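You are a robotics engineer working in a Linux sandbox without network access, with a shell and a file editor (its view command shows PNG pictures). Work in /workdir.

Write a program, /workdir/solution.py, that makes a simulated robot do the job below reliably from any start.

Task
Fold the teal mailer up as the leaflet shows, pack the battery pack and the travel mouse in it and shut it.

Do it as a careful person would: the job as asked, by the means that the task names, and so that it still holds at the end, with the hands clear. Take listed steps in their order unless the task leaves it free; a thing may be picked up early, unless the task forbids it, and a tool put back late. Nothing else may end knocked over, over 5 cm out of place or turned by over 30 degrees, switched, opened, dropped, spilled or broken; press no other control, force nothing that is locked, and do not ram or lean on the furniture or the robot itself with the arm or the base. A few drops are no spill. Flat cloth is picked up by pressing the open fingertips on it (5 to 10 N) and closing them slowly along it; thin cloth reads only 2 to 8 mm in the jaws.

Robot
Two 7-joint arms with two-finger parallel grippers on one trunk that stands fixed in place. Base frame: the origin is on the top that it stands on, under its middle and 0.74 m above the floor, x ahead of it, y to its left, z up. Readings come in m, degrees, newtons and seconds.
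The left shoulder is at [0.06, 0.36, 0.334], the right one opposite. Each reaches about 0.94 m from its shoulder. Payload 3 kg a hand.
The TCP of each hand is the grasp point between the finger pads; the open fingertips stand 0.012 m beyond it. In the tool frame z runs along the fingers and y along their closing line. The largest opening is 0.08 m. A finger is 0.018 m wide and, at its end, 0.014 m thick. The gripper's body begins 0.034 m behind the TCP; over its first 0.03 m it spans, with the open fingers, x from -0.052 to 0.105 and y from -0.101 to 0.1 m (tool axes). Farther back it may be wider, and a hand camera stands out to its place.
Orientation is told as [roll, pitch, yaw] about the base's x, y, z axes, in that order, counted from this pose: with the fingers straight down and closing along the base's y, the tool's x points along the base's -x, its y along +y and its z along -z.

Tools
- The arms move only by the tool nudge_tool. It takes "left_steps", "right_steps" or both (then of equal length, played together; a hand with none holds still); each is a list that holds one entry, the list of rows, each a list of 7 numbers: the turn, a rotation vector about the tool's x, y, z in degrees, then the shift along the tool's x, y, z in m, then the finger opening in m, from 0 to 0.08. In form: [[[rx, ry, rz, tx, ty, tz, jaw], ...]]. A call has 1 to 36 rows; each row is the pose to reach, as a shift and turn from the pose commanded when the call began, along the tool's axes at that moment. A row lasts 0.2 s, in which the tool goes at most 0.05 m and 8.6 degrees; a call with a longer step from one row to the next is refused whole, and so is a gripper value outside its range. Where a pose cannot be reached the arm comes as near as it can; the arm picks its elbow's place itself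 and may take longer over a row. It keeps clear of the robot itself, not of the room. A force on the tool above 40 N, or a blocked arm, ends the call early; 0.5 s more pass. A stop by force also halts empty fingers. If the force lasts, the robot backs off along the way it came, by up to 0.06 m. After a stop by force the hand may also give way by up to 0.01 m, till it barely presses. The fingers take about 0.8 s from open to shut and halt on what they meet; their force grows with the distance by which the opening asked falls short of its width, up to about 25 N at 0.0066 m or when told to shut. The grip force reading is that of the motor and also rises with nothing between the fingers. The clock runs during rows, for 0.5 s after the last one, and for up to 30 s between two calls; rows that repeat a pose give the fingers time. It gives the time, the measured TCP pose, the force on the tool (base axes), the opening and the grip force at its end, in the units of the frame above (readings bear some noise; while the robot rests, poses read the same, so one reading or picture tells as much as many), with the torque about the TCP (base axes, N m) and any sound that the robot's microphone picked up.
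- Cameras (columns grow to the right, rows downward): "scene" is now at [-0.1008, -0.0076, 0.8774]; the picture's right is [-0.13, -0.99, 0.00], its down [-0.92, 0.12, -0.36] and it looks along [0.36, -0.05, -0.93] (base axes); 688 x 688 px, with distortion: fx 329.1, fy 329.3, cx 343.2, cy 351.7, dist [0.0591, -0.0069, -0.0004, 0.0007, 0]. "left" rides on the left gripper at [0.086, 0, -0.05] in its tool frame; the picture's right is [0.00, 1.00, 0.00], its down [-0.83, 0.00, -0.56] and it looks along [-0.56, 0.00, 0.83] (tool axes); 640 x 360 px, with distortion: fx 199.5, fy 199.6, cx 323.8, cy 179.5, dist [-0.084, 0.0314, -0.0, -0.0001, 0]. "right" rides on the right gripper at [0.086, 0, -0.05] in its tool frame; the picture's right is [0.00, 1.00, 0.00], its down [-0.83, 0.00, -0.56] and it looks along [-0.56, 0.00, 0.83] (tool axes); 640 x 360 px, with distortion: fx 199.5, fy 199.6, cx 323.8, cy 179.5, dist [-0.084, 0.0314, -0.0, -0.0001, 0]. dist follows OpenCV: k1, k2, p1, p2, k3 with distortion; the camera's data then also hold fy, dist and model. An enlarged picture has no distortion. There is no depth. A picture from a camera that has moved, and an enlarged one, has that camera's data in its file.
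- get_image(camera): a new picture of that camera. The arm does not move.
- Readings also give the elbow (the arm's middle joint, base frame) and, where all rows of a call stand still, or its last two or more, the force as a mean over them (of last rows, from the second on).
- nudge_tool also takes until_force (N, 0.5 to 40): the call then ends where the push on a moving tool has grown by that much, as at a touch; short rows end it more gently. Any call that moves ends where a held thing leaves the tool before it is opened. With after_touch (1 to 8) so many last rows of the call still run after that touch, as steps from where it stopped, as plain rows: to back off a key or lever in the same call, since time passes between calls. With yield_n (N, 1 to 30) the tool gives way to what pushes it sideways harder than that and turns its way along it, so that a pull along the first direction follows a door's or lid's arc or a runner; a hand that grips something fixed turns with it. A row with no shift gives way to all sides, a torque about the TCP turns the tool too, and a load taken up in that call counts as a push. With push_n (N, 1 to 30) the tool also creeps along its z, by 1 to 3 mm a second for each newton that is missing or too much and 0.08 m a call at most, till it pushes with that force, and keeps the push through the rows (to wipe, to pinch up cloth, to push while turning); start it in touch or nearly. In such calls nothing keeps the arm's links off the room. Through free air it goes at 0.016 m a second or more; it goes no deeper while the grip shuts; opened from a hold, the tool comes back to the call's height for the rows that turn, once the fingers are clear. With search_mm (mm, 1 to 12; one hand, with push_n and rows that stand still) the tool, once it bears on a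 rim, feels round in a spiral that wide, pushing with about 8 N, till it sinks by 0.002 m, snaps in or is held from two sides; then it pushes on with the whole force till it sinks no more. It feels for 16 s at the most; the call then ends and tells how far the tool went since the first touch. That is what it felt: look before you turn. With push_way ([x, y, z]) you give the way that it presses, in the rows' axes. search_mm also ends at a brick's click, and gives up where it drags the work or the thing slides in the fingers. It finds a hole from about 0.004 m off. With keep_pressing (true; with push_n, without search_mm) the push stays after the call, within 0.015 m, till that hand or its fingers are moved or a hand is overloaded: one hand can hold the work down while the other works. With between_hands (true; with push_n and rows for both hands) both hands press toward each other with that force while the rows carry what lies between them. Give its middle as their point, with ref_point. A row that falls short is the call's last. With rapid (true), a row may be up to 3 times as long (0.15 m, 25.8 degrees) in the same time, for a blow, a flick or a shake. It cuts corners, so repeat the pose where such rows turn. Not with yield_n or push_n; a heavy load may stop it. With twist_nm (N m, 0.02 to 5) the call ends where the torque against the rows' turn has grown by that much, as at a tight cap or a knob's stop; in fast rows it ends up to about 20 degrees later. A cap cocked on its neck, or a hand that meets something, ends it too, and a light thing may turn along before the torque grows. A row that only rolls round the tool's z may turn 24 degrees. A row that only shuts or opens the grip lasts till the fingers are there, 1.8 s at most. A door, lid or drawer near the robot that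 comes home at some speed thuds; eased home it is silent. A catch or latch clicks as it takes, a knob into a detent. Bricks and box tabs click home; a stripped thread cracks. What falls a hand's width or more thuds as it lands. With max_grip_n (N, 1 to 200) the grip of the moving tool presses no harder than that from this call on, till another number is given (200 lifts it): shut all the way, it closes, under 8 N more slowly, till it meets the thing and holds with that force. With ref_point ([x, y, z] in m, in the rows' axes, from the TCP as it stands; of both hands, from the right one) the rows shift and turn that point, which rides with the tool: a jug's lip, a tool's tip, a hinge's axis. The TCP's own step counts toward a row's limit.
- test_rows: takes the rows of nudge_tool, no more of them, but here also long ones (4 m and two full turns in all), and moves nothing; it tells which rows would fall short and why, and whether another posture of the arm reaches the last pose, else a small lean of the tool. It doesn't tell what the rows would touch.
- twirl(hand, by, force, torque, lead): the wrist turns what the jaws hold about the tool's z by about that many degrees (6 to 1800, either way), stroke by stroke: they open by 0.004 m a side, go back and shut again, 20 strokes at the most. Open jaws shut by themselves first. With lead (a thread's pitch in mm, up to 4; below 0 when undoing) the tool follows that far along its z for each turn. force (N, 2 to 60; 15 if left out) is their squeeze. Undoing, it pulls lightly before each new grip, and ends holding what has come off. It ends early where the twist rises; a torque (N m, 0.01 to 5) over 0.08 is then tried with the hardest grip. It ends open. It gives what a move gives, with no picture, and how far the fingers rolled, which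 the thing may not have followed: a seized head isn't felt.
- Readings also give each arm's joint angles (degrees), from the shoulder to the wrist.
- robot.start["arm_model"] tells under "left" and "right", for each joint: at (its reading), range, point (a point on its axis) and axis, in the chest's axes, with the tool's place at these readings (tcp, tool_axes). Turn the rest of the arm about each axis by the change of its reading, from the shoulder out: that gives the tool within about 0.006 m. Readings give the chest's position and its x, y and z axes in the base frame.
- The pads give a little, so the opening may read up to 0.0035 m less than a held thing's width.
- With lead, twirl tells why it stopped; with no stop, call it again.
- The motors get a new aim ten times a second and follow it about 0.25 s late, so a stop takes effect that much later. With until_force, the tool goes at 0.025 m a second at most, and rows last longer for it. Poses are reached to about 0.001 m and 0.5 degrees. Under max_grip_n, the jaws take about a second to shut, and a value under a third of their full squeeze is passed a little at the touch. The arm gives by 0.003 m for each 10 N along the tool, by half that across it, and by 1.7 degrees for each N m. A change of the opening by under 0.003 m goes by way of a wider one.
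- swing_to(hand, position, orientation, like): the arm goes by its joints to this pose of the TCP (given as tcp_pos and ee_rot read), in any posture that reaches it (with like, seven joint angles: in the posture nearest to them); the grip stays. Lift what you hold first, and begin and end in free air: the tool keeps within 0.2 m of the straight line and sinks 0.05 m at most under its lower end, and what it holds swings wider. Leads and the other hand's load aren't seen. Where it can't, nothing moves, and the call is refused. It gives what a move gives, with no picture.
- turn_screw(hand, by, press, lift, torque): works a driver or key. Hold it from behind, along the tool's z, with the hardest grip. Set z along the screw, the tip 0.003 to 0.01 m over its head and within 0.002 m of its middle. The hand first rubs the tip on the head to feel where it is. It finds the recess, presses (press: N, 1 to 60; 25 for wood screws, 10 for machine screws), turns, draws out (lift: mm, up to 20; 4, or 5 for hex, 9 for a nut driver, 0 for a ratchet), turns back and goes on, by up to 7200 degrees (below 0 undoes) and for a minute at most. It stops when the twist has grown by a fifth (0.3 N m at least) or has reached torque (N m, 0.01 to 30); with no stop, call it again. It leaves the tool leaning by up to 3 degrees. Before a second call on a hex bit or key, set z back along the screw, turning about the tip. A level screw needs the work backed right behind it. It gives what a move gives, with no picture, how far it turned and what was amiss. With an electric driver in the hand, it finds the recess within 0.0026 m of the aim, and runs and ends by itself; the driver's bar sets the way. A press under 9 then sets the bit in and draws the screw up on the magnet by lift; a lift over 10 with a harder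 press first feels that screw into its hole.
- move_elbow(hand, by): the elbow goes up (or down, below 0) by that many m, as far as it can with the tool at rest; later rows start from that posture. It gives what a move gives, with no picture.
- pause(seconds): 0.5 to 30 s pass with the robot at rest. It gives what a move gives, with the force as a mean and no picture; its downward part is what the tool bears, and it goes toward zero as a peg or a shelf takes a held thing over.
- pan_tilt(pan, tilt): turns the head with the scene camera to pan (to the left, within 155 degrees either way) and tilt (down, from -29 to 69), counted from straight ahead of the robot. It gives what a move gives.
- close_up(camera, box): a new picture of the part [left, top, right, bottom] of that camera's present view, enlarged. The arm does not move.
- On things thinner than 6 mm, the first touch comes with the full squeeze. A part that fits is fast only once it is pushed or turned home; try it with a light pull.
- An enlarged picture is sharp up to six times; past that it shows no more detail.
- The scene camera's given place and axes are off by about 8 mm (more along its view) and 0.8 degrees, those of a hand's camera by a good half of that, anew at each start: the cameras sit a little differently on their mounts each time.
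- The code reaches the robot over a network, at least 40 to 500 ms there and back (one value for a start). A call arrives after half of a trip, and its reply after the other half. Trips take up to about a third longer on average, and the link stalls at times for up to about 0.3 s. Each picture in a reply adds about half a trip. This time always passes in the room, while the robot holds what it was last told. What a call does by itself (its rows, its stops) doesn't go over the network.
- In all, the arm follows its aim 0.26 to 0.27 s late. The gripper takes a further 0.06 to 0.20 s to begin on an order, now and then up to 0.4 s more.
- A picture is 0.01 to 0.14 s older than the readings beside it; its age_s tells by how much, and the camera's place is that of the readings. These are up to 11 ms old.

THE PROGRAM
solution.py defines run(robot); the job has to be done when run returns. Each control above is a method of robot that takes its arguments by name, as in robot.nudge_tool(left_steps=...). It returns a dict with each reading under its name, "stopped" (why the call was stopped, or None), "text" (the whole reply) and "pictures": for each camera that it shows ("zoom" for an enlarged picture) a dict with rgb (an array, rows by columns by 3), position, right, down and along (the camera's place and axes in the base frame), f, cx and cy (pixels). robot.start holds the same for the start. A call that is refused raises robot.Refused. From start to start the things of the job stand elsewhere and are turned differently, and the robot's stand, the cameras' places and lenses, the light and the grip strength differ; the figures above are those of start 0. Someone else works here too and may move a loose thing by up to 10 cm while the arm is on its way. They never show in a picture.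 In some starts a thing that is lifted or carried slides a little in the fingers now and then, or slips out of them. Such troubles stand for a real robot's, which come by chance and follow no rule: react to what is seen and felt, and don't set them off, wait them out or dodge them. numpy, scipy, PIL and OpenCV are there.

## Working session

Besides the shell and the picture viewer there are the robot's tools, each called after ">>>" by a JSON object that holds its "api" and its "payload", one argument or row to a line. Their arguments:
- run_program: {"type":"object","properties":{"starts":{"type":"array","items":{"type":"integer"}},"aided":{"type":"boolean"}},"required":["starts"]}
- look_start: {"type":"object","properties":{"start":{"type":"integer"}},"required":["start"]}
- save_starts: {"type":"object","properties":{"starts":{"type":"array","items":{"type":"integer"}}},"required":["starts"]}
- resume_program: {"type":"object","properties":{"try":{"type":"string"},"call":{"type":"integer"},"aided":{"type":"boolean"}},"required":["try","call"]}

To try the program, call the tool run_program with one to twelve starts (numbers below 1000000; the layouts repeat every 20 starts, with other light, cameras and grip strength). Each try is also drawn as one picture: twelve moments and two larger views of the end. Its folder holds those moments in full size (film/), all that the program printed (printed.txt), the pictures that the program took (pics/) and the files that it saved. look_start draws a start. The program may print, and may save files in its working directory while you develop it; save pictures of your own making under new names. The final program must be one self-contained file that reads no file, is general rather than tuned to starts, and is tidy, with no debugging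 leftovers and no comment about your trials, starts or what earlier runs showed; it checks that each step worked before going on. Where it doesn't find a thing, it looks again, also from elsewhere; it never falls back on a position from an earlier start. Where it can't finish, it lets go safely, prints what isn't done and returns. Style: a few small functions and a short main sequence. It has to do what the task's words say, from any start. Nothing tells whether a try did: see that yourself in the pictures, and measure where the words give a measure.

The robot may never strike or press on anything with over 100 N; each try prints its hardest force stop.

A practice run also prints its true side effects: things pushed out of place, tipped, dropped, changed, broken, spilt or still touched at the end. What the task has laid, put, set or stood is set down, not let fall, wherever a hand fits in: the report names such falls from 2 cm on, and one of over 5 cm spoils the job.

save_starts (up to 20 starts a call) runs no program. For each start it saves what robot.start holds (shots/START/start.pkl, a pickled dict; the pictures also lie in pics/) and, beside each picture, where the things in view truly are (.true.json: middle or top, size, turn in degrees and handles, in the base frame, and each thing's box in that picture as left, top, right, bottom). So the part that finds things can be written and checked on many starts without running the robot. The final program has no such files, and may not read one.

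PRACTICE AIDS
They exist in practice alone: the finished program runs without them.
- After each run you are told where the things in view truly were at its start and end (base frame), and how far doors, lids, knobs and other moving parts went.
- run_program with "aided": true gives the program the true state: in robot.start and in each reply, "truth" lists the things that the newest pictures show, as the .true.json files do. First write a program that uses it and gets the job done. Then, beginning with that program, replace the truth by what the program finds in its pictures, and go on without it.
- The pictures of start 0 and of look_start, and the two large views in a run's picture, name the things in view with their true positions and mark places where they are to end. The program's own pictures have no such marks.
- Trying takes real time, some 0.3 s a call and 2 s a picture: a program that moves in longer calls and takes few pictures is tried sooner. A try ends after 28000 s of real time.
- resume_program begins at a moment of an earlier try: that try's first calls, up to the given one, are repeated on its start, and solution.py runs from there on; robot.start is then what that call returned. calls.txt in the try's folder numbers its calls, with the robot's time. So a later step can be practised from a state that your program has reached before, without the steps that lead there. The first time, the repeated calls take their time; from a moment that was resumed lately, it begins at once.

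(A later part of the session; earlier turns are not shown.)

>>> {"api": "run_program", "payload": {
  "starts": [95,86,88,100,101,104,109,110,111,114,116,119],
  "aided": true
}}

```text
start 95: the program ran to its end; ended at 880 s after 505 calls; force stops 1, the hardest at 40 N; side effects: none; picture: runs/085_start95/film.png
truly, at the start (base frame, m): teal mailer middle [0.3, 0.21, 0.002], turned 75.0 degrees; battery pack middle [0.312, 0.546, 0.008], turned 105.0 degrees; teal mailer inside top [0.296, 0.211, 0.003], turned 75.0 degrees; travel mouse middle [0.164, -0.145, 0.013], turned -160.0 degrees; teal mailer left front ear middle [0.351, 0.082, 0.002], turned to -0.0 degrees (shut 90.0, open 0.0); teal mailer front wall middle [0.38, 0.189, 0.002], turned to 0.0 degrees (shut 90.0, open 0.0); teal mailer left outer wall middle [0.269, 0.094, 0.002], turned to -0.0 degrees (shut 90.0, open 0.0); teal mailer left wall top middle [0.261, 0.062, 0.002], turned to 0.0 degrees (shut 90.0, open 0.0); teal mailer left inner wall middle [0.252, 0.031, 0.002], turned to 0.0 degrees (shut 90.0, open 0.0); teal mailer right front ear middle [0.408, 0.297, 0.002], turned to -0.0 degrees (shut 90.0, open 0.0); teal mailer right inner wall middle [0.347, 0.39, 0.002], turned to 0.0 degrees (shut 90.0, open 0.0); teal mailer right wall top middle [0.339, 0.358, 0.002], turned to 0.0 degrees (shut 90.0, open 0.0); teal mailer left back ear middle [0.192, 0.124, 0.002], turned to 0.0 degrees (shut 90.0, open 0.0); teal mailer right outer wall middle [0.331, 0.327, 0.002], turned to -0.0 degrees (shut 90.0, open 0.0); teal mailer back wall middle [0.219, 0.232, 0.002], turned to -0.0 degrees (shut 90.0, open 0.0); teal mailer right back ear middle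 [0.249, 0.339, 0.002], turned to 0.0 degrees (shut 90.0, open 0.0)
truly, at the end (base frame, m): teal mailer middle [0.355, 0.0, 0.002], turned -90.0 degrees; teal mailer left wall top middle [0.355, 0.088, 0.061], turned to 90.2 degrees (shut 90.0, open 0.0); teal mailer right wall top middle [0.354, -0.088, 0.061], turned to 89.3 degrees (shut 90.0, open 0.0); teal mailer left outer wall middle [0.355, 0.091, 0.031], turned to 89.5 degrees (shut 90.0, open 0.0); teal mailer right outer wall middle [0.354, -0.091, 0.031], turned to 89.5 degrees (shut 90.0, open 0.0); teal mailer left inner wall middle [0.355, 0.084, 0.032], turned to 89.1 degrees (shut 90.0, open 0.0); teal mailer right inner wall middle [0.354, -0.084, 0.032], turned to 90.0 degrees (shut 90.0, open 0.0); teal mailer left lid wing middle [0.356, 0.077, 0.037], turned to 96.3 degrees (shut 90.0, open 0.0); teal mailer right lid wing middle [0.355, -0.077, 0.037], turned to 96.1 degrees (shut 90.0, open 0.0); teal mailer lid middle [0.355, 0.0, 0.058], turned to 91.3 degrees (shut 90.0, open 0.0); teal mailer back wall middle [0.408, 0.0, 0.031], turned to 91.3 degrees (shut 90.0, open 0.0); teal mailer tuck flap middle [0.303, 0.0, 0.03], turned to 88.3 degrees (shut 90.0, open 0.0); teal mailer front wall middle [0.3, 0.0, 0.031], turned to 89.2 degrees (shut 90.0, open 0.0); red trackball ball middle [0.055, -0.201, 0.024], turned 176.0 degrees
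truly, parts that move: teal mailer left front ear turns from 90 (shut) to 0 (open) degrees: -0 at the start, -26.4 to 165.4 on the way, 89.4 at the end; teal mailer front wall turns from 90 (shut) to 0 (open) degrees: 0 at the start, 0 to 145.8 on the way, 89.2 at the end; teal mailer left outer wall turns from 90 (shut) to 0 (open) degrees: -0 at the start, -0 to 90.5 on the way, 89.5 at the end; teal mailer left wall top turns from 90 (shut) to 0 (open) degrees: 0 at the start, -0.2 to 99 on the way, 90.2 at the end; teal mailer left inner wall turns from 90 (shut) to 0 (open) degrees: 0 at the start, 0 to 110.8 on the way, 89.1 at the end; teal mailer right front ear turns from 90 (shut) to 0 (open) degrees: -0 at the start, -26.4 to 163.7 on the way, 89.5 at the end; teal mailer right inner wall turns from 90 (shut) to 0 (open) degrees: 0 at the start, 0 to 112 on the way, 90 at the end; teal mailer right wall top turns from 90 (shut) to 0 (open) degrees: 0 at the start, -0.4 to 91.3 on the way, 89.3 at the end
The mailer is folded, packed and shut.

start 86: the program ran to its end; ended at 1024 s after 552 calls; force stops 0; side effects: none; picture: runs/085_start86/film.png
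truly, at the start (base frame, m): teal mailer middle [0.138, -0.151, 0.002], turned -74.0 degrees; battery pack middle [0.279, -0.453, 0.008], turned -140.0 degrees; teal mailer inside top [0.142, -0.15, 0.003], turned -74.0 degrees; travel mouse middle [0.115, 0.177, 0.013], turned -86.0 degrees; keypad leaflet middle [0.639, -0.19, 0.133], turned -90.0 degrees; teal mailer tuck flap middle [0.373, -0.086, 0.002], turned to -0.0 degrees (shut 90.0, open 0.0); mailer leaflet middle [0.639, 0.24, 0.133], turned -90.0 degrees; teal mailer lid middle [0.297, -0.107, 0.002], turned to -0.0 degrees (shut 90.0, open 0.0); teal mailer right lid wing middle [0.325, -0.204, 0.002], turned to 0.0 degrees (shut 90.0, open 0.0); teal mailer left lid wing middle [0.271, -0.009, 0.002], turned to 0.0 degrees (shut 90.0, open 0.0); teal mailer back wall middle [0.219, -0.129, 0.002], turned to -0.0 degrees (shut 90.0, open 0.0)
truly, at the end (base frame, m): teal mailer middle [0.395, 0.0, 0.002], turned -91.0 degrees; mailer leaflet middle [0.639, 0.24, 0.133], turned -90.0 degrees; red trackball ball middle [0.24, 0.294, 0.024], turned 5.0 degrees; small white dish middle [0.24, 0.294, 0.01], turned 5.0 degrees; keypad leaflet middle [0.64, -0.19, 0.133], turned -90.0 degrees; teal mailer left wall top middle [0.396, 0.088, 0.061], turned to 88.2 degrees (shut 90.0, open 0.0); teal mailer right wall top middle [0.393, -0.088, 0.061], turned to 88.0 degrees (shut 90.0, open 0.0); blue test plug middle [0.408, 0.545, 0.006], turned -90.0 degrees; teal mailer left outer wall middle [0.396, 0.091, 0.031], turned to 89.5 degrees (shut 90.0, open 0.0); teal mailer right outer wall middle [0.393, -0.091, 0.031], turned to 89.5 degrees (shut 90.0, open 0.0); teal mailer left inner wall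 middle [0.396, 0.084, 0.032], turned to 91.1 degrees (shut 90.0, open 0.0); teal mailer right inner wall middle [0.393, -0.084, 0.032], turned to 91.3 degrees (shut 90.0, open 0.0); teal mailer left lid wing middle [0.397, 0.077, 0.037], turned to 96.9 degrees (shut 90.0, open 0.0); teal mailer right lid wing middle [0.394, -0.077, 0.037], turned to 97.4 degrees (shut 90.0, open 0.0); blue test lead middle [0.309, 0.587, 0.003]; blue test plug middle [0.408, 0.629, 0.006], turned -90.0 degrees
truly, parts that move: teal mailer tuck flap turns from 90 (shut) to 0 (open) degrees: -0 at the start, -8.3 to 112.3 on the way, 88 at the end; teal mailer lid turns from 90 (shut) to 0 (open) degrees: -0 at the start, -12.9 to 91.7 on the way, 91.5 at the end; teal mailer right lid wing turns from 90 (shut) to 0 (open) degrees: 0 at the start, -0.1 to 168.6 on the way, 97.4 at the end; teal mailer left lid wing turns from 90 (shut) to 0 (open) degrees: 0 at the start, -0.1 to 166.4 on the way, 96.9 at the end; teal mailer back wall turns from 90 (shut) to 0 (open) degrees: -0 at the start, -0.1 to 92.5 on the way, 91 at the end; teal mailer right back ear turns from 90 (shut) to 0 (open) degrees: 0 at the start, 0 to 164.5 on the way, 89.4 at the end; teal mailer right inner wall turns from 90 (shut) to 0 (open) degrees: 0 at the start, 0 to 115.9 on the way, 91.3 at the end; teal mailer right wall top turns from 90 (shut) to 0 (open) degrees: 0 at the start, -0.4 to 91.2 on the way, 88 at the end
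The mailer is folded, packed and shut.

start 88: the program ran to its end; ended at 877 s after 468 calls; force stops 2, the hardest at 40 N; side effects: none; picture: runs/085_start88/film.png
truly, at the start (base frame, m): teal mailer middle [0.313, -0.104, 0.002], turned 91.0 degrees; battery pack middle [0.291, 0.206, 0.008], turned -37.0 degrees; teal mailer inside top [0.309, -0.104, 0.003], turned 91.0 degrees; travel mouse middle [0.305, -0.48, 0.013], turned 96.0 degrees; teal mailer right front ear middle [0.393, 0.008, 0.002], turned to -0.0 degrees (shut 90.0, open 0.0); teal mailer front wall middle [0.396, -0.103, 0.002], turned to 0.0 degrees (shut 90.0, open 0.0); teal mailer left inner wall middle [0.315, -0.29, 0.002], turned to 0.0 degrees (shut 90.0, open 0.0); teal mailer left wall top middle [0.315, -0.258, 0.002], turned to 0.0 degrees (shut 90.0, open 0.0); teal mailer left front ear middle [0.396, -0.214, 0.002], turned to -0.0 degrees (shut 90.0, open 0.0); teal mailer right outer wall middle [0.311, 0.016, 0.002], turned to -0.0 degrees (shut 90.0, open 0.0); teal mailer right wall top middle [0.311, 0.049, 0.002], turned to 0.0 degrees (shut 90.0, open 0.0); teal mailer right inner wall middle [0.31, 0.081, 0.002], turned to 0.0 degrees (shut 90.0, open 0.0); teal mailer left outer wall middle [0.314, -0.225, 0.002], turned to -0.0 degrees (shut 90.0, open 0.0)
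truly, at the end (base frame, m): teal mailer middle [0.398, -0.001, 0.002], turned -90.0 degrees; teal mailer right wall top middle [0.398, -0.089, 0.061], turned to 89.3 degrees (shut 90.0, open 0.0); teal mailer left wall top middle [0.398, 0.087, 0.061], turned to 89.7 degrees (shut 90.0, open 0.0); teal mailer right outer wall middle [0.398, -0.092, 0.031], turned to 89.5 degrees (shut 90.0, open 0.0); teal mailer left outer wall middle [0.398, 0.09, 0.031], turned to 89.5 degrees (shut 90.0, open 0.0); teal mailer right inner wall middle [0.398, -0.085, 0.032], turned to 90.0 degrees (shut 90.0, open 0.0); teal mailer left inner wall middle [0.398, 0.083, 0.032], turned to 89.7 degrees (shut 90.0, open 0.0); teal mailer right lid wing middle [0.399, -0.078, 0.037], turned to 97.5 degrees (shut 90.0, open 0.0); teal mailer left lid wing middle [0.399, 0.076, 0.037], turned to 96.5 degrees (shut 90.0, open 0.0); teal mailer lid middle [0.399, -0.001, 0.058], turned to 91.7 degrees (shut 90.0, open 0.0); teal mailer back wall middle [0.452, -0.001, 0.031], turned to 90.9 degrees (shut 90.0, open 0.0); teal mailer tuck flap middle [0.347, -0.001, 0.03], turned to 87.9 degrees (shut 90.0, open 0.0); teal mailer front wall middle [0.344, -0.001, 0.031], turned to 89.6 degrees (shut 90.0, open 0.0)
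truly, parts that move: teal mailer right front ear turns from 90 (shut) to 0 (open) degrees: -0 at the start, -22 to 163.3 on the way, 89.5 at the end; teal mailer front wall turns from 90 (shut) to 0 (open) degrees: 0 at the start, 0 to 145.9 on the way, 89.6 at the end; teal mailer left inner wall turns from 90 (shut) to 0 (open) degrees: 0 at the start, 0 to 113.4 on the way, 89.7 at the end; teal mailer left wall top turns from 90 (shut) to 0 (open) degrees: 0 at the start, -0.2 to 98.2 on the way, 89.7 at the end; teal mailer left front ear turns from 90 (shut) to 0 (open) degrees: -0 at the start, -22 to 163.3 on the way, 89.4 at the end; teal mailer right outer wall turns from 90 (shut) to 0 (open) degrees: -0 at the start, -0.1 to 90.4 on the way, 89.5 at the end; teal mailer right wall top turns from 90 (shut) to 0 (open) degrees: 0 at the start, -0.4 to 91.7 on the way, 89.3 at the end; teal mailer right inner wall turns from 90 (shut) to 0 (open) degrees: 0 at the start, 0 to 113.8 on the way, 90 at the end
The mailer is folded, packed and shut.

start 100: the program ran to its end; ended at 993 s after 472 calls; force stops 0; side effects: none; picture: runs/085_start100/film.png
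truly, at the start (base frame, m): teal mailer middle [0.306, -0.037, 0.002], turned 110.0 degrees; battery pack middle [0.272, 0.32, 0.008], turned -108.0 degrees; teal mailer inside top [0.302, -0.038, 0.003], turned 110.0 degrees; travel mouse middle [0.305, -0.38, 0.013], turned 96.0 degrees; teal mailer right front ear middle [0.346, 0.095, 0.002], turned to -0.0 degrees (shut 90.0, open 0.0); teal mailer front wall middle [0.384, -0.009, 0.002], turned to 0.0 degrees (shut 90.0, open 0.0); teal mailer left inner wall middle [0.369, -0.212, 0.002], turned to 0.0 degrees (shut 90.0, open 0.0); teal mailer left wall top middle [0.358, -0.181, 0.002], turned to 0.0 degrees (shut 90.0, open 0.0); teal mailer left front ear middle [0.421, -0.114, 0.002], turned to -0.0 degrees (shut 90.0, open 0.0); teal mailer right wall top middle [0.254, 0.107, 0.002], turned to 0.0 degrees (shut 90.0, open 0.0); teal mailer right outer wall middle [0.265, 0.076, 0.002], turned to -0.0 degrees (shut 90.0, open 0.0); teal mailer right inner wall middle [0.243, 0.138, 0.002], turned to 0.0 degrees (shut 90.0, open 0.0); teal mailer left outer wall middle [0.347, -0.15, 0.002], turned to -0.0 degrees (shut 90.0, open 0.0)
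truly, at the end (base frame, m): teal mailer middle [0.398, 0.0, 0.002], turned -90.0 degrees; teal mailer right wall top middle [0.398, -0.088, 0.061], turned to 87.8 degrees (shut 90.0, open 0.0); teal mailer left wall top middle [0.398, 0.087, 0.061], turned to 88.1 degrees (shut 90.0, open 0.0); teal mailer right outer wall middle [0.398, -0.091, 0.031], turned to 89.5 degrees (shut 90.0, open 0.0); teal mailer left outer wall middle [0.398, 0.091, 0.031], turned to 89.5 degrees (shut 90.0, open 0.0); teal mailer right inner wall middle [0.398, -0.084, 0.032], turned to 91.5 degrees (shut 90.0, open 0.0); teal mailer left inner wall middle [0.398, 0.084, 0.032], turned to 91.2 degrees (shut 90.0, open 0.0); teal mailer left lid wing middle [0.399, 0.077, 0.037], turned to 96.1 degrees (shut 90.0, open 0.0); teal mailer right lid wing middle [0.399, -0.077, 0.037], turned to 98.4 degrees (shut 90.0, open 0.0); red trackball ball middle [0.153, -0.482, 0.024], turned 154.0 degrees; small white dish middle [0.153, -0.482, 0.01], turned 154.0 degrees; teal mailer lid middle [0.399, 0.0, 0.058], turned to 91.6 degrees (shut 90.0, open 0.0); teal mailer back wall middle [0.452, 0.0, 0.031], turned to 91.0 degrees (shut 90.0, open 0.0); teal mailer tuck flap middle [0.347, 0.0, 0.03], turned to 88.0 degrees (shut 90.0, open 0.0); teal mailer front wall middle [0.344, 0.0, 0.031], turned to 89.5 degrees (shut 90.0, open 0.0)
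truly, parts that move: teal mailer right front ear turns from 90 (shut) to 0 (open) degrees: -0 at the start, -24.4 to 163.9 on the way, 89.5 at the end; teal mailer front wall turns from 90 (shut) to 0 (open) degrees: 0 at the start, 0 to 146.8 on the way, 89.5 at the end; teal mailer left inner wall turns from 90 (shut) to 0 (open) degrees: 0 at the start, 0 to 119.9 on the way, 91.2 at the end; teal mailer left wall top turns from 90 (shut) to 0 (open) degrees: 0 at the start, -0.2 to 92.2 on the way, 88.1 at the end; teal mailer left front ear turns from 90 (shut) to 0 (open) degrees: -0 at the start, -24.4 to 163.1 on the way, 89.5 at the end; teal mailer right wall top turns from 90 (shut) to 0 (open) degrees: 0 at the start, -0.5 to 90.9 on the way, 87.8 at the end; teal mailer right outer wall turns from 90 (shut) to 0 (open) degrees: -0 at the start, -0.1 to 90.5 on the way, 89.5 at the end; teal mailer right inner wall turns from 90 (shut) to 0 (open) degrees: 0 at the start, 0 to 120 on the way, 91.5 at the end
The mailer is folded, packed and shut.

start 101: the program ran to its end; ended at 804 s after 458 calls; force stops 0; side effects: none; picture: runs/085_start101/film.png
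truly, at the start (base frame, m): teal mailer middle [0.37, -0.121, 0.002], turned 101.0 degrees; battery pack middle [0.143, 0.017, 0.008], turned 26.0 degrees; teal mailer inside top [0.366, -0.122, 0.003], turned 101.0 degrees; travel mouse middle [0.305, -0.48, 0.013], turned 96.0 degrees; teal mailer front wall middle [0.452, -0.105, 0.002], turned to 0.0 degrees (shut 90.0, open 0.0); teal mailer left inner wall middle [0.406, -0.303, 0.002], turned to 0.0 degrees (shut 90.0, open 0.0); teal mailer left front ear middle [0.473, -0.214, 0.002], turned to -0.0 degrees (shut 90.0, open 0.0); teal mailer right front ear middle [0.429, 0.004, 0.002], turned to -0.0 degrees (shut 90.0, open 0.0); teal mailer left wall top middle [0.4, -0.272, 0.002], turned to 0.0 degrees (shut 90.0, open 0.0); teal mailer left outer wall middle [0.394, -0.239, 0.002], turned to -0.0 degrees (shut 90.0, open 0.0); teal mailer right outer wall middle [0.347, -0.003, 0.002], turned to -0.0 degrees (shut 90.0, open 0.0); teal mailer left back ear middle [0.311, -0.246, 0.002], turned to 0.0 degrees (shut 90.0, open 0.0); teal mailer right wall top middle [0.34, 0.029, 0.002], turned to 0.0 degrees (shut 90.0, open 0.0); teal mailer back wall middle [0.288, -0.137, 0.002], turned to -0.0 degrees (shut 90.0, open 0.0); teal mailer left lid wing middle [0.227, -0.253, 0.002], turned to 0.0 degrees (shut 90.0, open 0.0); teal mailer right inner wall middle [0.334, 0.061, 0.002], turned to 0.0 degrees (shut 90.0, open 0.0)
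truly, at the end (base frame, m): teal mailer middle [0.392, 0.001, 0.002], turned -90.0 degrees; teal mailer left wall top middle [0.392, 0.089, 0.061], turned to 87.2 degrees (shut 90.0, open 0.0); teal mailer right wall top middle [0.393, -0.087, 0.061], turned to 87.5 degrees (shut 90.0, open 0.0); teal mailer left outer wall middle [0.392, 0.092, 0.031], turned to 89.5 degrees (shut 90.0, open 0.0); teal mailer right outer wall middle [0.393, -0.09, 0.031], turned to 89.5 degrees (shut 90.0, open 0.0); teal mailer left inner wall middle [0.392, 0.085, 0.032], turned to 92.1 degrees (shut 90.0, open 0.0); teal mailer left lid wing middle [0.394, 0.079, 0.037], turned to 95.0 degrees (shut 90.0, open 0.0); teal mailer right inner wall middle [0.393, -0.083, 0.032], turned to 91.8 degrees (shut 90.0, open 0.0); teal mailer right lid wing middle [0.394, -0.076, 0.037], turned to 95.4 degrees (shut 90.0, open 0.0); teal mailer lid middle [0.393, 0.001, 0.058], turned to 91.9 degrees (shut 90.0, open 0.0); teal mailer back wall middle [0.446, 0.001, 0.031], turned to 90.6 degrees (shut 90.0, open 0.0); teal mailer tuck flap middle [0.341, 0.001, 0.03], turned to 87.6 degrees (shut 90.0, open 0.0); teal mailer front wall middle [0.338, 0.001, 0.031], turned to 89.8 degrees (shut 90.0, open 0.0); red trackball ball middle [0.137, -0.592, 0.024], turned 148.0 degrees; small white dish middle [0.137, -0.592, 0.01], turned 148.0 degrees
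truly, parts that move: teal mailer front wall turns from 90 (shut) to 0 (open) degrees: 0 at the start, 0 to 147 on the way, 89.8 at the end; teal mailer left inner wall turns from 90 (shut) to 0 (open) degrees: 0 at the start, 0 to 117.8 on the way, 92.1 at the end; teal mailer left front ear turns from 90 (shut) to 0 (open) degrees: -0 at the start, -25 to 164.9 on the way, 89.5 at the end; teal mailer right front ear turns from 90 (shut) to 0 (open) degrees: -0 at the start, -25 to 162.8 on the way, 89.5 at the end; teal mailer left wall top turns from 90 (shut) to 0 (open) degrees: 0 at the start, -0.1 to 89.3 on the way, 87.2 at the end; teal mailer left outer wall turns from 90 (shut) to 0 (open) degrees: -0 at the start, -0 to 90.5 on the way, 89.5 at the end; teal mailer right outer wall turns from 90 (shut) to 0 (open) degrees: -0 at the start, -0.1 to 90.5 on the way, 89.5 at the end; teal mailer left back ear turns from 90 (shut) to 0 (open) degrees: 0 at the start, 0 to 164.7 on the way, 89.6 at the end
The mailer is folded, packed and shut.

start 104: the program ran to its end; ended at 397 s after 182 calls; force stops 7, the hardest at 51 N; side effects: pressed on wallx- with the arm or base; picture: runs/085_start104/film.png
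truly, at the start (base frame, m): teal mailer middle [0.32, -0.143, 0.002], turned 96.0 degrees; battery pack middle [0.199, 0.056, 0.008], turned -109.0 degrees; teal mailer inside top [0.316, -0.144, 0.003], turned 96.0 degrees; travel mouse middle [0.255, -0.48, 0.013], turned 96.0 degrees; blue test lead middle [0.04, -0.887, 0.003]; blue test plug middle [-0.058, -0.845, 0.006], turned 90.0 degrees; red trackball ball middle [0.077, -0.593, 0.024], turned 173.0 degrees; small white dish middle [0.077, -0.593, 0.01], turned 173.0 degrees; blue test plug middle [-0.058, -0.929, 0.006], turned 90.0 degrees; white test plug middle [-0.058, -0.977, 0.006], turned 90.0 degrees; white test lead middle [0.04, -1.019, 0.003]; teal mailer right front ear middle [0.391, -0.025, 0.002], turned to -0.0 degrees (shut 90.0, open 0.0); teal mailer front wall middle [0.403, -0.135, 0.002], turned to 0.0 degrees (shut 90.0, open 0.0); white test plug middle [-0.058, -1.061, 0.006], turned 90.0 degrees; teal mailer left front ear middle [0.413, -0.246, 0.002], turned to -0.0 degrees (shut 90.0, open 0.0); teal mailer right outer wall middle [0.308, -0.023, 0.002], turned to -0.0 degrees (shut 90.0, open 0.0)
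truly, at the end (base frame, m): teal mailer middle [0.269, 0.055, 0.002], turned -65.0 degrees; battery pack middle [0.384, 0.292, 0.008], turned -55.0 degrees; teal mailer inside top [0.273, 0.057, 0.003], turned -65.0 degrees; travel mouse middle [0.255, -0.48, 0.013], turned 96.0 degrees; teal mailer front wall middle [0.211, 0.027, 0.029], turned to 68.6 degrees (shut 90.0, open 0.0); teal mailer back wall middle [0.345, 0.091, 0.002], turned to 0.0 degrees (shut 90.0, open 0.0); teal mailer left front ear middle [0.163, 0.128, 0.028], turned to -0.9 degrees (shut 90.0, open 0.0); teal mailer left outer wall middle [0.218, 0.164, 0.002], turned to 0.3 degrees (shut 90.0, open 0.0); teal mailer right front ear middle [0.271, -0.05, 0.036], turned to 70.0 degrees (shut 90.0, open 0.0); teal mailer left back ear middle [0.296, 0.191, 0.002], turned to 1.2 degrees (shut 90.0, open 0.0); teal mailer right back ear middle [0.383, 0.007, 0.025], turned to 78.4 degrees (shut 90.0, open 0.0); teal mailer left wall top middle [0.203, 0.194, 0.002], turned to 0.5 degrees (shut 90.0, open 0.0); teal mailer lid middle [0.419, 0.126, 0.002], turned to -0.0 degrees (shut 90.0, open 0.0); teal mailer right outer wall middle [0.321, -0.054, 0.002], turned to 0.1 degrees (shut 90.0, open 0.0); teal mailer left inner wall middle [0.19, 0.223, 0.002], turned to 0.0 degrees (shut 90.0, open 0.0); teal mailer left lid wing middle [0.376, 0.218, 0.002], turned to 1.0 degrees (shut 90.0, open 0.0)
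truly, parts that move: teal mailer right front ear turns from 90 (shut) to 0 (open) degrees: -0 at the start, -4.6 to 124.7 on the way, 70 at the end; teal mailer front wall turns from 90 (shut) to 0 (open) degrees: 0 at the start, 0 to 137.5 on the way, 68.6 at the end; teal mailer left front ear turns from 90 (shut) to 0 (open) degrees: -0 at the start, -4.7 to -0 on the way, -0.9 at the end; teal mailer right outer wall turns from 90 (shut) to 0 (open) degrees: -0 at the start, -4.7 to 0.9 on the way, 0.1 at the end; teal mailer right inner wall turns from 90 (shut) to 0 (open) degrees: 0 at the start, -3.5 to 0 on the way, -0.1 at the end; teal mailer right wall top turns from 90 (shut) to 0 (open) degrees: 0 at the start, -4.2 to 0.1 on the way, -0 at the end; teal mailer left inner wall turns from 90 (shut) to 0 (open) degrees: 0 at the start, 0 to 0.1 on the way, 0 at the end; teal mailer left wall top turns from 90 (shut) to 0 (open) degrees: 0 at the start, -0.1 to 0.6 on the way, 0.5 at the end
Stopped: the right ears did not stay folded. Not done: the ears, the back wall and the left side, the right side, packing the battery pack and the travel mouse, the left wing, the tuck and the right wing, shutting the lid.

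start 109: the program ran to its end; ended at 628 s after 339 calls; force stops 0; side effects: none; picture: runs/085_start109/film.png
truly, at the start (base frame, m): teal mailer middle [0.257, -0.142, 0.002], turned 111.0 degrees; battery pack middle [0.416, 0.007, 0.008], turned -121.0 degrees; teal mailer inside top [0.253, -0.144, 0.003], turned 111.0 degrees; travel mouse middle [0.301, -0.479, 0.013], turned 95.0 degrees; teal mailer left front ear middle [0.373, -0.218, 0.002], turned to -0.0 degrees (shut 90.0, open 0.0); teal mailer front wall middle [0.335, -0.113, 0.002], turned to 0.0 degrees (shut 90.0, open 0.0); teal mailer left inner wall middle [0.322, -0.316, 0.002], turned to 0.0 degrees (shut 90.0, open 0.0); teal mailer right front ear middle [0.295, -0.01, 0.002], turned to -0.0 degrees (shut 90.0, open 0.0); teal mailer left wall top middle [0.311, -0.286, 0.002], turned to 0.0 degrees (shut 90.0, open 0.0); teal mailer left outer wall middle [0.299, -0.255, 0.002], turned to -0.0 degrees (shut 90.0, open 0.0); teal mailer left back ear middle [0.219, -0.275, 0.002], turned to 0.0 degrees (shut 90.0, open 0.0); teal mailer right outer wall middle [0.214, -0.03, 0.002], turned to -0.0 degrees (shut 90.0, open 0.0); teal mailer right wall top middle [0.203, 0.001, 0.002], turned to 0.0 degrees (shut 90.0, open 0.0); teal mailer back wall middle [0.179, -0.172, 0.002], turned to -0.0 degrees (shut 90.0, open 0.0)
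truly, at the end (base frame, m): teal mailer middle [0.406, -0.003, 0.002], turned -90.0 degrees; battery pack middle [0.385, 0.29, 0.008], turned -87.0 degrees; teal mailer inside top [0.41, -0.003, 0.003], turned -90.0 degrees; travel mouse middle [0.301, -0.479, 0.013], turned 95.0 degrees; teal mailer tuck flap middle [0.496, -0.003, 0.187], turned to -1.2 degrees (shut 90.0, open 0.0); teal mailer left lid wing middle [0.477, 0.098, 0.112], turned to 1.0 degrees (shut 90.0, open 0.0); teal mailer lid middle [0.478, -0.003, 0.111], turned to -6.5 degrees (shut 90.0, open 0.0); teal mailer left wall top middle [0.405, 0.084, 0.061], turned to 87.3 degrees (shut 90.0, open 0.0); teal mailer right lid wing middle [0.478, -0.104, 0.112], turned to 1.0 degrees (shut 90.0, open 0.0); teal mailer left inner wall middle [0.405, 0.08, 0.032], turned to 92.0 degrees (shut 90.0, open 0.0); teal mailer left outer wall middle [0.405, 0.088, 0.031], turned to 89.8 degrees (shut 90.0, open 0.0); teal mailer left front ear middle [0.373, 0.084, 0.031], turned to 89.5 degrees (shut 90.0, open 0.0); teal mailer right inner wall middle [0.407, -0.181, 0.033], turned to -0.7 degrees (shut 90.0, open 0.0); teal mailer front wall middle [0.35, -0.004, 0.031], turned to 86.6 degrees (shut 90.0, open 0.0); teal mailer back wall middle [0.463, -0.003, 0.031], turned to 83.7 degrees (shut 90.0, open 0.0); teal mailer right wall top middle [0.407, -0.155, 0.014], turned to 26.4 degrees (shut 90.0, open 0.0)
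truly, parts that move: teal mailer left front ear turns from 90 (shut) to 0 (open) degrees: -0 at the start, -21.9 to 165 on the way, 89.5 at the end; teal mailer front wall turns from 90 (shut) to 0 (open) degrees: 0 at the start, 0 to 145.9 on the way, 86.6 at the end; teal mailer left inner wall turns from 90 (shut) to 0 (open) degrees: 0 at the start, 0 to 119.3 on the way, 92 at the end; teal mailer right front ear turns from 90 (shut) to 0 (open) degrees: -0 at the start, -21.9 to 162.7 on the way, 84.4 at the end; teal mailer left wall top turns from 90 (shut) to 0 (open) degrees: 0 at the start, -0.3 to 98.7 on the way, 87.3 at the end; teal mailer left outer wall turns from 90 (shut) to 0 (open) degrees: -0 at the start, -0 to 90.4 on the way, 89.8 at the end; teal mailer left back ear turns from 90 (shut) to 0 (open) degrees: 0 at the start, 0 to 164.4 on the way, 89.5 at the end; teal mailer right outer wall turns from 90 (shut) to 0 (open) degrees: -0 at the start, -0 to 11.5 on the way, 10.2 at the end
Stopped: the right side flap did not stay raised. Not done: the right side, packing the battery pack and the travel mouse, the left wing, the tuck and the right wing, shutting the lid.

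start 110: the program ran to its end; ended at 966 s after 471 calls; force stops 2, the hardest at 40 N; side effects: none; picture: runs/085_start110/film.png
truly, at the start (base frame, m): teal mailer middle [0.255, -0.092, 0.002], turned 103.0 degrees; battery pack middle [0.289, 0.181, 0.008], turned -7.0 degrees; teal mailer inside top [0.251, -0.093, 0.003], turned 103.0 degrees; travel mouse middle [0.305, -0.43, 0.013], turned 96.0 degrees; teal mailer front wall middle [0.336, -0.074, 0.002], turned to 0.0 degrees (shut 90.0, open 0.0); teal mailer right front ear middle [0.309, 0.034, 0.002], turned to -0.0 degrees (shut 90.0, open 0.0); teal mailer left inner wall middle [0.296, -0.273, 0.002], turned to 0.0 degrees (shut 90.0, open 0.0); teal mailer left front ear middle [0.36, -0.182, 0.002], turned to -0.0 degrees (shut 90.0, open 0.0); teal mailer left wall top middle [0.289, -0.242, 0.002], turned to 0.0 degrees (shut 90.0, open 0.0); teal mailer left outer wall middle [0.282, -0.21, 0.002], turned to -0.0 degrees (shut 90.0, open 0.0); teal mailer right outer wall middle [0.227, 0.025, 0.002], turned to -0.0 degrees (shut 90.0, open 0.0); teal mailer right wall top middle [0.22, 0.057, 0.002], turned to 0.0 degrees (shut 90.0, open 0.0); teal mailer right inner wall middle [0.213, 0.088, 0.002], turned to 0.0 degrees (shut 90.0, open 0.0)
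truly, at the end (base frame, m): teal mailer middle [0.393, -0.001, 0.002], turned -90.0 degrees; teal mailer right wall top middle [0.394, -0.089, 0.061], turned to 87.6 degrees (shut 90.0, open 0.0); teal mailer left wall top middle [0.393, 0.087, 0.061], turned to 87.1 degrees (shut 90.0, open 0.0); teal mailer right outer wall middle [0.394, -0.092, 0.031], turned to 89.5 degrees (shut 90.0, open 0.0); teal mailer left outer wall middle [0.393, 0.09, 0.031], turned to 89.5 degrees (shut 90.0, open 0.0); teal mailer right inner wall middle [0.394, -0.085, 0.032], turned to 91.7 degrees (shut 90.0, open 0.0); teal mailer left inner wall middle [0.393, 0.083, 0.032], turned to 92.2 degrees (shut 90.0, open 0.0); teal mailer right lid wing middle [0.395, -0.078, 0.037], turned to 96.8 degrees (shut 90.0, open 0.0); teal mailer left lid wing middle [0.395, 0.076, 0.037], turned to 98.0 degrees (shut 90.0, open 0.0); teal mailer lid middle [0.395, -0.001, 0.058], turned to 92.1 degrees (shut 90.0, open 0.0); teal mailer back wall middle [0.447, -0.001, 0.031], turned to 90.4 degrees (shut 90.0, open 0.0); teal mailer tuck flap middle [0.342, -0.001, 0.03], turned to 87.4 degrees (shut 90.0, open 0.0); teal mailer front wall middle [0.34, -0.001, 0.031], turned to 90.1 degrees (shut 90.0, open 0.0); red trackball ball middle [0.146, -0.561, 0.024], turned 171.0 degrees; small white dish middle [0.146, -0.561, 0.01], turned 171.0 degrees
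truly, parts that move: teal mailer front wall turns from 90 (shut) to 0 (open) degrees: 0 at the start, 0 to 145.4 on the way, 90.1 at the end; teal mailer right front ear turns from 90 (shut) to 0 (open) degrees: -0 at the start, -25.1 to 162.4 on the way, 89.5 at the end; teal mailer left inner wall turns from 90 (shut) to 0 (open) degrees: 0 at the start, 0 to 111.6 on the way, 92.2 at the end; teal mailer left front ear turns from 90 (shut) to 0 (open) degrees: -0 at the start, -25.1 to 163.2 on the way, 89.5 at the end; teal mailer left wall top turns from 90 (shut) to 0 (open) degrees: 0 at the start, -0.2 to 96.7 on the way, 87.1 at the end; teal mailer left outer wall turns from 90 (shut) to 0 (open) degrees: -0 at the start, -0 to 90.4 on the way, 89.5 at the end; teal mailer right outer wall turns from 90 (shut) to 0 (open) degrees: -0 at the start, -0 to 90.5 on the way, 89.5 at the end; teal mailer right wall top turns from 90 (shut) to 0 (open) degrees: 0 at the start, -0.5 to 91.3 on the way, 87.6 at the end
The mailer is folded, packed and shut.

start 111: the program ran to its end; ended at 633 s after 339 calls; force stops 0; side effects: none; picture: runs/085_start111/film.png
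truly, at the start (base frame, m): teal mailer middle [0.266, -0.035, 0.002], turned 61.0 degrees; battery pack middle [0.392, 0.258, 0.008], turned -176.0 degrees; teal mailer inside top [0.262, -0.033, 0.003], turned 61.0 degrees; travel mouse middle [0.287, -0.378, 0.013], turned 95.0 degrees; teal mailer right front ear middle [0.392, 0.022, 0.002], turned to -0.0 degrees (shut 90.0, open 0.0); teal mailer right inner wall middle [0.357, 0.127, 0.002], turned to 0.0 degrees (shut 90.0, open 0.0); teal mailer right wall top middle [0.341, 0.099, 0.002], turned to 0.0 degrees (shut 90.0, open 0.0); teal mailer left front ear middle [0.283, -0.172, 0.002], turned to -0.0 degrees (shut 90.0, open 0.0); teal mailer right outer wall middle [0.325, 0.07, 0.002], turned to -0.0 degrees (shut 90.0, open 0.0); teal mailer front wall middle [0.338, -0.076, 0.002], turned to 0.0 degrees (shut 90.0, open 0.0)
truly, at the end (base frame, m): teal mailer middle [0.402, -0.005, 0.002], turned -90.0 degrees; battery pack middle [0.388, 0.291, 0.008], turned -172.0 degrees; teal mailer inside top [0.406, -0.005, 0.003], turned -90.0 degrees; travel mouse middle [0.287, -0.378, 0.013], turned 95.0 degrees; teal mailer tuck flap middle [0.493, -0.005, 0.187], turned to -1.2 degrees (shut 90.0, open 0.0); teal mailer left lid wing middle [0.474, 0.096, 0.112], turned to 1.0 degrees (shut 90.0, open 0.0); teal mailer lid middle [0.474, -0.005, 0.111], turned to -7.3 degrees (shut 90.0, open 0.0); teal mailer left wall top middle [0.402, 0.083, 0.061], turned to 88.7 degrees (shut 90.0, open 0.0); teal mailer right lid wing middle [0.474, -0.106, 0.112], turned to 0.6 degrees (shut 90.0, open 0.0); teal mailer right inner wall middle [0.402, -0.168, 0.052], turned to -1.3 degrees (shut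 90.0, open 0.0); teal mailer left inner wall middle [0.402, 0.079, 0.032], turned to 90.6 degrees (shut 90.0, open 0.0); teal mailer left outer wall middle [0.402, 0.086, 0.031], turned to 89.5 degrees (shut 90.0, open 0.0); teal mailer left front ear middle [0.37, 0.083, 0.031], turned to 89.4 degrees (shut 90.0, open 0.0); teal mailer right wall top middle [0.402, -0.153, 0.024], turned to 42.9 degrees (shut 90.0, open 0.0); teal mailer front wall middle [0.346, -0.005, 0.031], turned to 86.7 degrees (shut 90.0, open 0.0); teal mailer back wall middle [0.459, -0.005, 0.031], turned to 83.8 degrees (shut 90.0, open 0.0)
truly, parts that move: teal mailer right front ear turns from 90 (shut) to 0 (open) degrees: -0 at the start, -24.5 to 162.2 on the way, 84.7 at the end; teal mailer right inner wall turns from 90 (shut) to 0 (open) degrees: 0 at the start, -4.4 to 9.3 on the way, -1.3 at the end; teal mailer right wall top turns from 90 (shut) to 0 (open) degrees: 0 at the start, -0.4 to 93.3 on the way, 42.9 at the end; teal mailer left front ear turns from 90 (shut) to 0 (open) degrees: -0 at the start, -24.5 to 164.1 on the way, 89.4 at the end; teal mailer right outer wall turns from 90 (shut) to 0 (open) degrees: -0 at the start, -0 to 61.1 on the way, 19.1 at the end; teal mailer front wall turns from 90 (shut) to 0 (open) degrees: 0 at the start, 0 to 146.8 on the way, 86.7 at the end; teal mailer right back ear turns from 90 (shut) to 0 (open) degrees: 0 at the start, 0 to 166.1 on the way, 85.9 at the end; teal mailer right lid wing turns from 90 (shut) to 0 (open) degrees: 0 at the start, 0 to 1.4 on the way, 0.6 at the end
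Stopped: the right side flap did not stay raised. Not done: the right side, packing the battery pack and the travel mouse, the left wing, the tuck and the right wing, shutting the lid.

start 114: the program ran to its end; ended at 1034 s after 578 calls; force stops 1, the hardest at 40 N; side effects: none; picture: runs/085_start114/film.png
truly, at the start (base frame, m): teal mailer middle [0.029, -0.159, 0.002], turned -91.0 degrees; battery pack middle [0.305, -0.357, 0.008], turned 94.0 degrees; teal mailer inside top [0.033, -0.159, 0.003], turned -91.0 degrees; travel mouse middle [0.238, 0.229, 0.013], turned -172.0 degrees; keypad leaflet middle [0.639, -0.19, 0.133], turned -90.0 degrees; trackball leaflet middle [0.639, -0.62, 0.133], turned -90.0 degrees; mailer leaflet middle [0.642, 0.249, 0.133], turned -92.0 degrees; teal mailer tuck flap middle [0.273, -0.162, 0.002], turned to -0.0 degrees (shut 90.0, open 0.0)
truly, at the end (base frame, m): teal mailer middle [0.396, -0.002, 0.002], turned -91.0 degrees; red trackball ball middle [0.272, 0.328, 0.024], turned 1.0 degrees; small white dish middle [0.272, 0.328, 0.01], turned 1.0 degrees; mailer leaflet middle [0.643, 0.249, 0.133], turned -91.0 degrees; keypad leaflet middle [0.643, -0.19, 0.133], turned -91.0 degrees; teal mailer right wall top middle [0.394, -0.09, 0.061], turned to 88.5 degrees (shut 90.0, open 0.0); blue test plug middle [0.408, 0.545, 0.006], turned -90.0 degrees; teal mailer left wall top middle [0.398, 0.086, 0.061], turned to 89.3 degrees (shut 90.0, open 0.0); teal mailer right outer wall middle [0.394, -0.093, 0.031], turned to 89.5 degrees (shut 90.0, open 0.0); teal mailer left outer wall middle [0.398, 0.089, 0.031], turned to 89.5 degrees (shut 90.0, open 0.0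); teal mailer right inner wall middle [0.394, -0.086, 0.032], turned to 90.8 degrees (shut 90.0, open 0.0); teal mailer right lid wing middle [0.396, -0.08, 0.037], turned to 95.6 degrees (shut 90.0, open 0.0); teal mailer left inner wall middle [0.398, 0.082, 0.032], turned to 90.0 degrees (shut 90.0, open 0.0); teal mailer left lid wing middle [0.399, 0.076, 0.037], turned to 94.0 degrees (shut 90.0, open 0.0); blue test lead middle [0.309, 0.587, 0.003]; blue test plug middle [0.408, 0.629, 0.006], turned -90.0 degrees
truly, parts that move: teal mailer tuck flap turns from 90 (shut) to 0 (open) degrees: -0 at the start, -8.7 to 114 on the way, 87.9 at the end; teal mailer right lid wing turns from 90 (shut) to 0 (open) degrees: 0 at the start, -0.1 to 163.2 on the way, 95.6 at the end; teal mailer lid turns from 90 (shut) to 0 (open) degrees: -0 at the start, -14.3 to 91.8 on the way, 91.6 at the end; teal mailer right back ear turns from 90 (shut) to 0 (open) degrees: 0 at the start, 0 to 166.7 on the way, 89.4 at the end; teal mailer back wall turns from 90 (shut) to 0 (open) degrees: -0 at the start, -0 to 92.6 on the way, 90.9 at the end; teal mailer left lid wing turns from 90 (shut) to 0 (open) degrees: 0 at the start, -0.1 to 163.1 on the way, 94 at the end; teal mailer left back ear turns from 90 (shut) to 0 (open) degrees: 0 at the start, 0 to 164.8 on the way, 89.5 at the end; teal mailer left outer wall turns from 90 (shut) to 0 (open) degrees: -0 at the start, -0 to 90.4 on the way, 89.5 at the end
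The mailer is folded, packed and shut.

start 116: the program ran to its end; ended at 883 s after 480 calls; force stops 0; side effects: none; picture: runs/085_start116/film.png
truly, at the start (base frame, m): teal mailer middle [0.213, -0.109, 0.002], turned 78.0 degrees; battery pack middle [0.313, 0.149, 0.008], turned -175.0 degrees; teal mailer inside top [0.209, -0.108, 0.003], turned 78.0 degrees; travel mouse middle [0.255, -0.48, 0.013], turned 96.0 degrees; teal mailer right front ear middle [0.317, -0.017, 0.002], turned to -0.0 degrees (shut 90.0, open 0.0); teal mailer front wall middle [0.295, -0.126, 0.002], turned to 0.0 degrees (shut 90.0, open 0.0); teal mailer left inner wall middle [0.174, -0.29, 0.002], turned to 0.0 degrees (shut 90.0, open 0.0); teal mailer left front ear middle [0.27, -0.235, 0.002], turned to -0.0 degrees (shut 90.0, open 0.0); teal mailer left wall top middle [0.181, -0.259, 0.002], turned to 0.0 degrees (shut 90.0, open 0.0); teal mailer right outer wall middle [0.239, 0.009, 0.002], turned to -0.0 degrees (shut 90.0, open 0.0); teal mailer right wall top middle [0.245, 0.041, 0.002], turned to 0.0 degrees (shut 90.0, open 0.0); teal mailer left outer wall middle [0.188, -0.227, 0.002], turned to -0.0 degrees (shut 90.0, open 0.0); teal mailer right inner wall middle [0.252, 0.073, 0.002], turned to 0.0 degrees (shut 90.0, open 0.0)
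truly, at the end (base frame, m): teal mailer middle [0.355, -0.004, 0.002], turned -90.0 degrees; teal mailer right wall top middle [0.354, -0.092, 0.061], turned to 89.7 degrees (shut 90.0, open 0.0); teal mailer left wall top middle [0.355, 0.084, 0.061], turned to 88.8 degrees (shut 90.0, open 0.0); teal mailer right outer wall middle [0.354, -0.095, 0.031], turned to 89.5 degrees (shut 90.0, open 0.0); teal mailer right inner wall middle [0.354, -0.088, 0.032], turned to 89.6 degrees (shut 90.0, open 0.0); teal mailer left outer wall middle [0.355, 0.087, 0.031], turned to 89.5 degrees (shut 90.0, open 0.0); teal mailer right lid wing middle [0.356, -0.081, 0.037], turned to 97.5 degrees (shut 90.0, open 0.0); teal mailer left inner wall middle [0.355, 0.08, 0.032], turned to 90.5 degrees (shut 90.0, open 0.0); teal mailer left lid wing middle [0.356, 0.073, 0.037], turned to 96.3 degrees (shut 90.0, open 0.0); teal mailer lid middle [0.356, -0.004, 0.058], turned to 91.7 degrees (shut 90.0, open 0.0); teal mailer back wall middle [0.408, -0.004, 0.031], turned to 90.9 degrees (shut 90.0, open 0.0); teal mailer tuck flap middle [0.304, -0.004, 0.03], turned to 87.9 degrees (shut 90.0, open 0.0); teal mailer front wall middle [0.301, -0.004, 0.031], turned to 89.6 degrees (shut 90.0, open 0.0); red trackball ball middle [0.094, -0.55, 0.024], turned -147.0 degrees
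truly, parts that move: teal mailer right front ear turns from 90 (shut) to 0 (open) degrees: -0 at the start, -27.9 to 161.5 on the way, 89.5 at the end; teal mailer front wall turns from 90 (shut) to 0 (open) degrees: 0 at the start, 0 to 146.5 on the way, 89.6 at the end; teal mailer left inner wall turns from 90 (shut) to 0 (open) degrees: 0 at the start, 0 to 113.6 on the way, 90.5 at the end; teal mailer left front ear turns from 90 (shut) to 0 (open) degrees: -0 at the start, -27.9 to 164.5 on the way, 89.5 at the end; teal mailer left wall top turns from 90 (shut) to 0 (open) degrees: 0 at the start, -0.2 to 90.8 on the way, 88.8 at the end; teal mailer right outer wall turns from 90 (shut) to 0 (open) degrees: -0 at the start, -0.1 to 90.4 on the way, 89.5 at the end; teal mailer right wall top turns from 90 (shut) to 0 (open) degrees: 0 at the start, -0.4 to 91.4 on the way, 89.7 at the end; teal mailer left outer wall turns from 90 (shut) to 0 (open) degrees: -0 at the start, -0 to 90.5 on the way, 89.5 at the end
The mailer is folded, packed and shut.

start 119: the program ran to its end; ended at 821 s after 487 calls; force stops 1, the hardest at 40 N; side effects: none; picture: runs/085_start119/film.png
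truly, at the start (base frame, m): teal mailer middle [0.344, -0.028, 0.002], turned 117.0 degrees; battery pack middle [0.414, 0.239, 0.008], turned 117.0 degrees; teal mailer inside top [0.34, -0.03, 0.003], turned 117.0 degrees; travel mouse middle [0.249, -0.382, 0.013], turned 96.0 degrees; teal mailer front wall middle [0.418, 0.01, 0.002], turned to 0.0 degrees (shut 90.0, open 0.0); teal mailer right front ear middle [0.366, 0.108, 0.002], turned to -0.0 degrees (shut 90.0, open 0.0); teal mailer left front ear middle [0.468, -0.089, 0.002], turned to -0.0 degrees (shut 90.0, open 0.0); teal mailer right outer wall middle [0.288, 0.079, 0.002], turned to -0.0 degrees (shut 90.0, open 0.0); teal mailer right wall top middle [0.273, 0.108, 0.002], turned to 0.0 degrees (shut 90.0, open 0.0); teal mailer left inner wall middle [0.429, -0.193, 0.002], turned to 0.0 degrees (shut 90.0, open 0.0); teal mailer right inner wall middle [0.259, 0.137, 0.002], turned to 0.0 degrees (shut 90.0, open 0.0); teal mailer left outer wall middle [0.399, -0.135, 0.002], turned to -0.0 degrees (shut 90.0, open 0.0); teal mailer left wall top middle [0.414, -0.164, 0.002], turned to 0.0 degrees (shut 90.0, open 0.0); teal mailer back wall middle [0.269, -0.066, 0.002], turned to -0.0 degrees (shut 90.0, open 0.0); teal mailer right back ear middle [0.22, 0.033, 0.002], turned to 0.0 degrees (shut 90.0, open 0.0)
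truly, at the end (base frame, m): teal mailer middle [0.399, 0.003, 0.002], turned -91.0 degrees; teal mailer left wall top middle [0.401, 0.091, 0.061], turned to 88.4 degrees (shut 90.0, open 0.0); teal mailer right wall top middle [0.397, -0.084, 0.061], turned to 87.8 degrees (shut 90.0, open 0.0); teal mailer left outer wall middle [0.401, 0.094, 0.031], turned to 89.5 degrees (shut 90.0, open 0.0); teal mailer left inner wall middle [0.401, 0.087, 0.032], turned to 90.9 degrees (shut 90.0, open 0.0); teal mailer right outer wall middle [0.397, -0.088, 0.031], turned to 89.5 degrees (shut 90.0, open 0.0); teal mailer left lid wing middle [0.402, 0.081, 0.037], turned to 94.3 degrees (shut 90.0, open 0.0); teal mailer right inner wall middle [0.397, -0.08, 0.032], turned to 91.5 degrees (shut 90.0, open 0.0); teal mailer right lid wing middle [0.398, -0.074, 0.037], turned to 96.0 degrees (shut 90.0, open 0.0); red trackball ball middle [0.172, -0.515, 0.024], turned -159.0 degrees; small white dish middle [0.172, -0.515, 0.01], turned -159.0 degrees; teal mailer lid middle [0.4, 0.003, 0.058], turned to 91.6 degrees (shut 90.0, open 0.0); teal mailer back wall middle [0.453, 0.002, 0.031], turned to 91.0 degrees (shut 90.0, open 0.0); teal mailer tuck flap middle [0.348, 0.005, 0.03], turned to 88.0 degrees (shut 90.0, open 0.0); teal mailer front wall middle [0.345, 0.005, 0.031], turned to 89.5 degrees (shut 90.0, open 0.0)
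truly, parts that move: teal mailer front wall turns from 90 (shut) to 0 (open) degrees: 0 at the start, 0 to 146.7 on the way, 89.5 at the end; teal mailer right front ear turns from 90 (shut) to 0 (open) degrees: -0 at the start, -24 to 163.7 on the way, 89.5 at the end; teal mailer left front ear turns from 90 (shut) to 0 (open) degrees: -0 at the start, -24 to 164 on the way, 89.5 at the end; teal mailer right outer wall turns from 90 (shut) to 0 (open) degrees: -0 at the start, -0 to 90.5 on the way, 89.5 at the end; teal mailer right wall top turns from 90 (shut) to 0 (open) degrees: 0 at the start, -0.4 to 90.6 on the way, 87.8 at the end; teal mailer left inner wall turns from 90 (shut) to 0 (open) degrees: 0 at the start, 0 to 119.4 on the way, 90.9 at the end; teal mailer right inner wall turns from 90 (shut) to 0 (open) degrees: 0 at the start, 0 to 115.7 on the way, 91.5 at the end; teal mailer left outer wall turns from 90 (shut) to 0 (open) degrees: -0 at the start, -0 to 90.5 on the way, 89.5 at the end
The mailer is folded, packed and shut.
```

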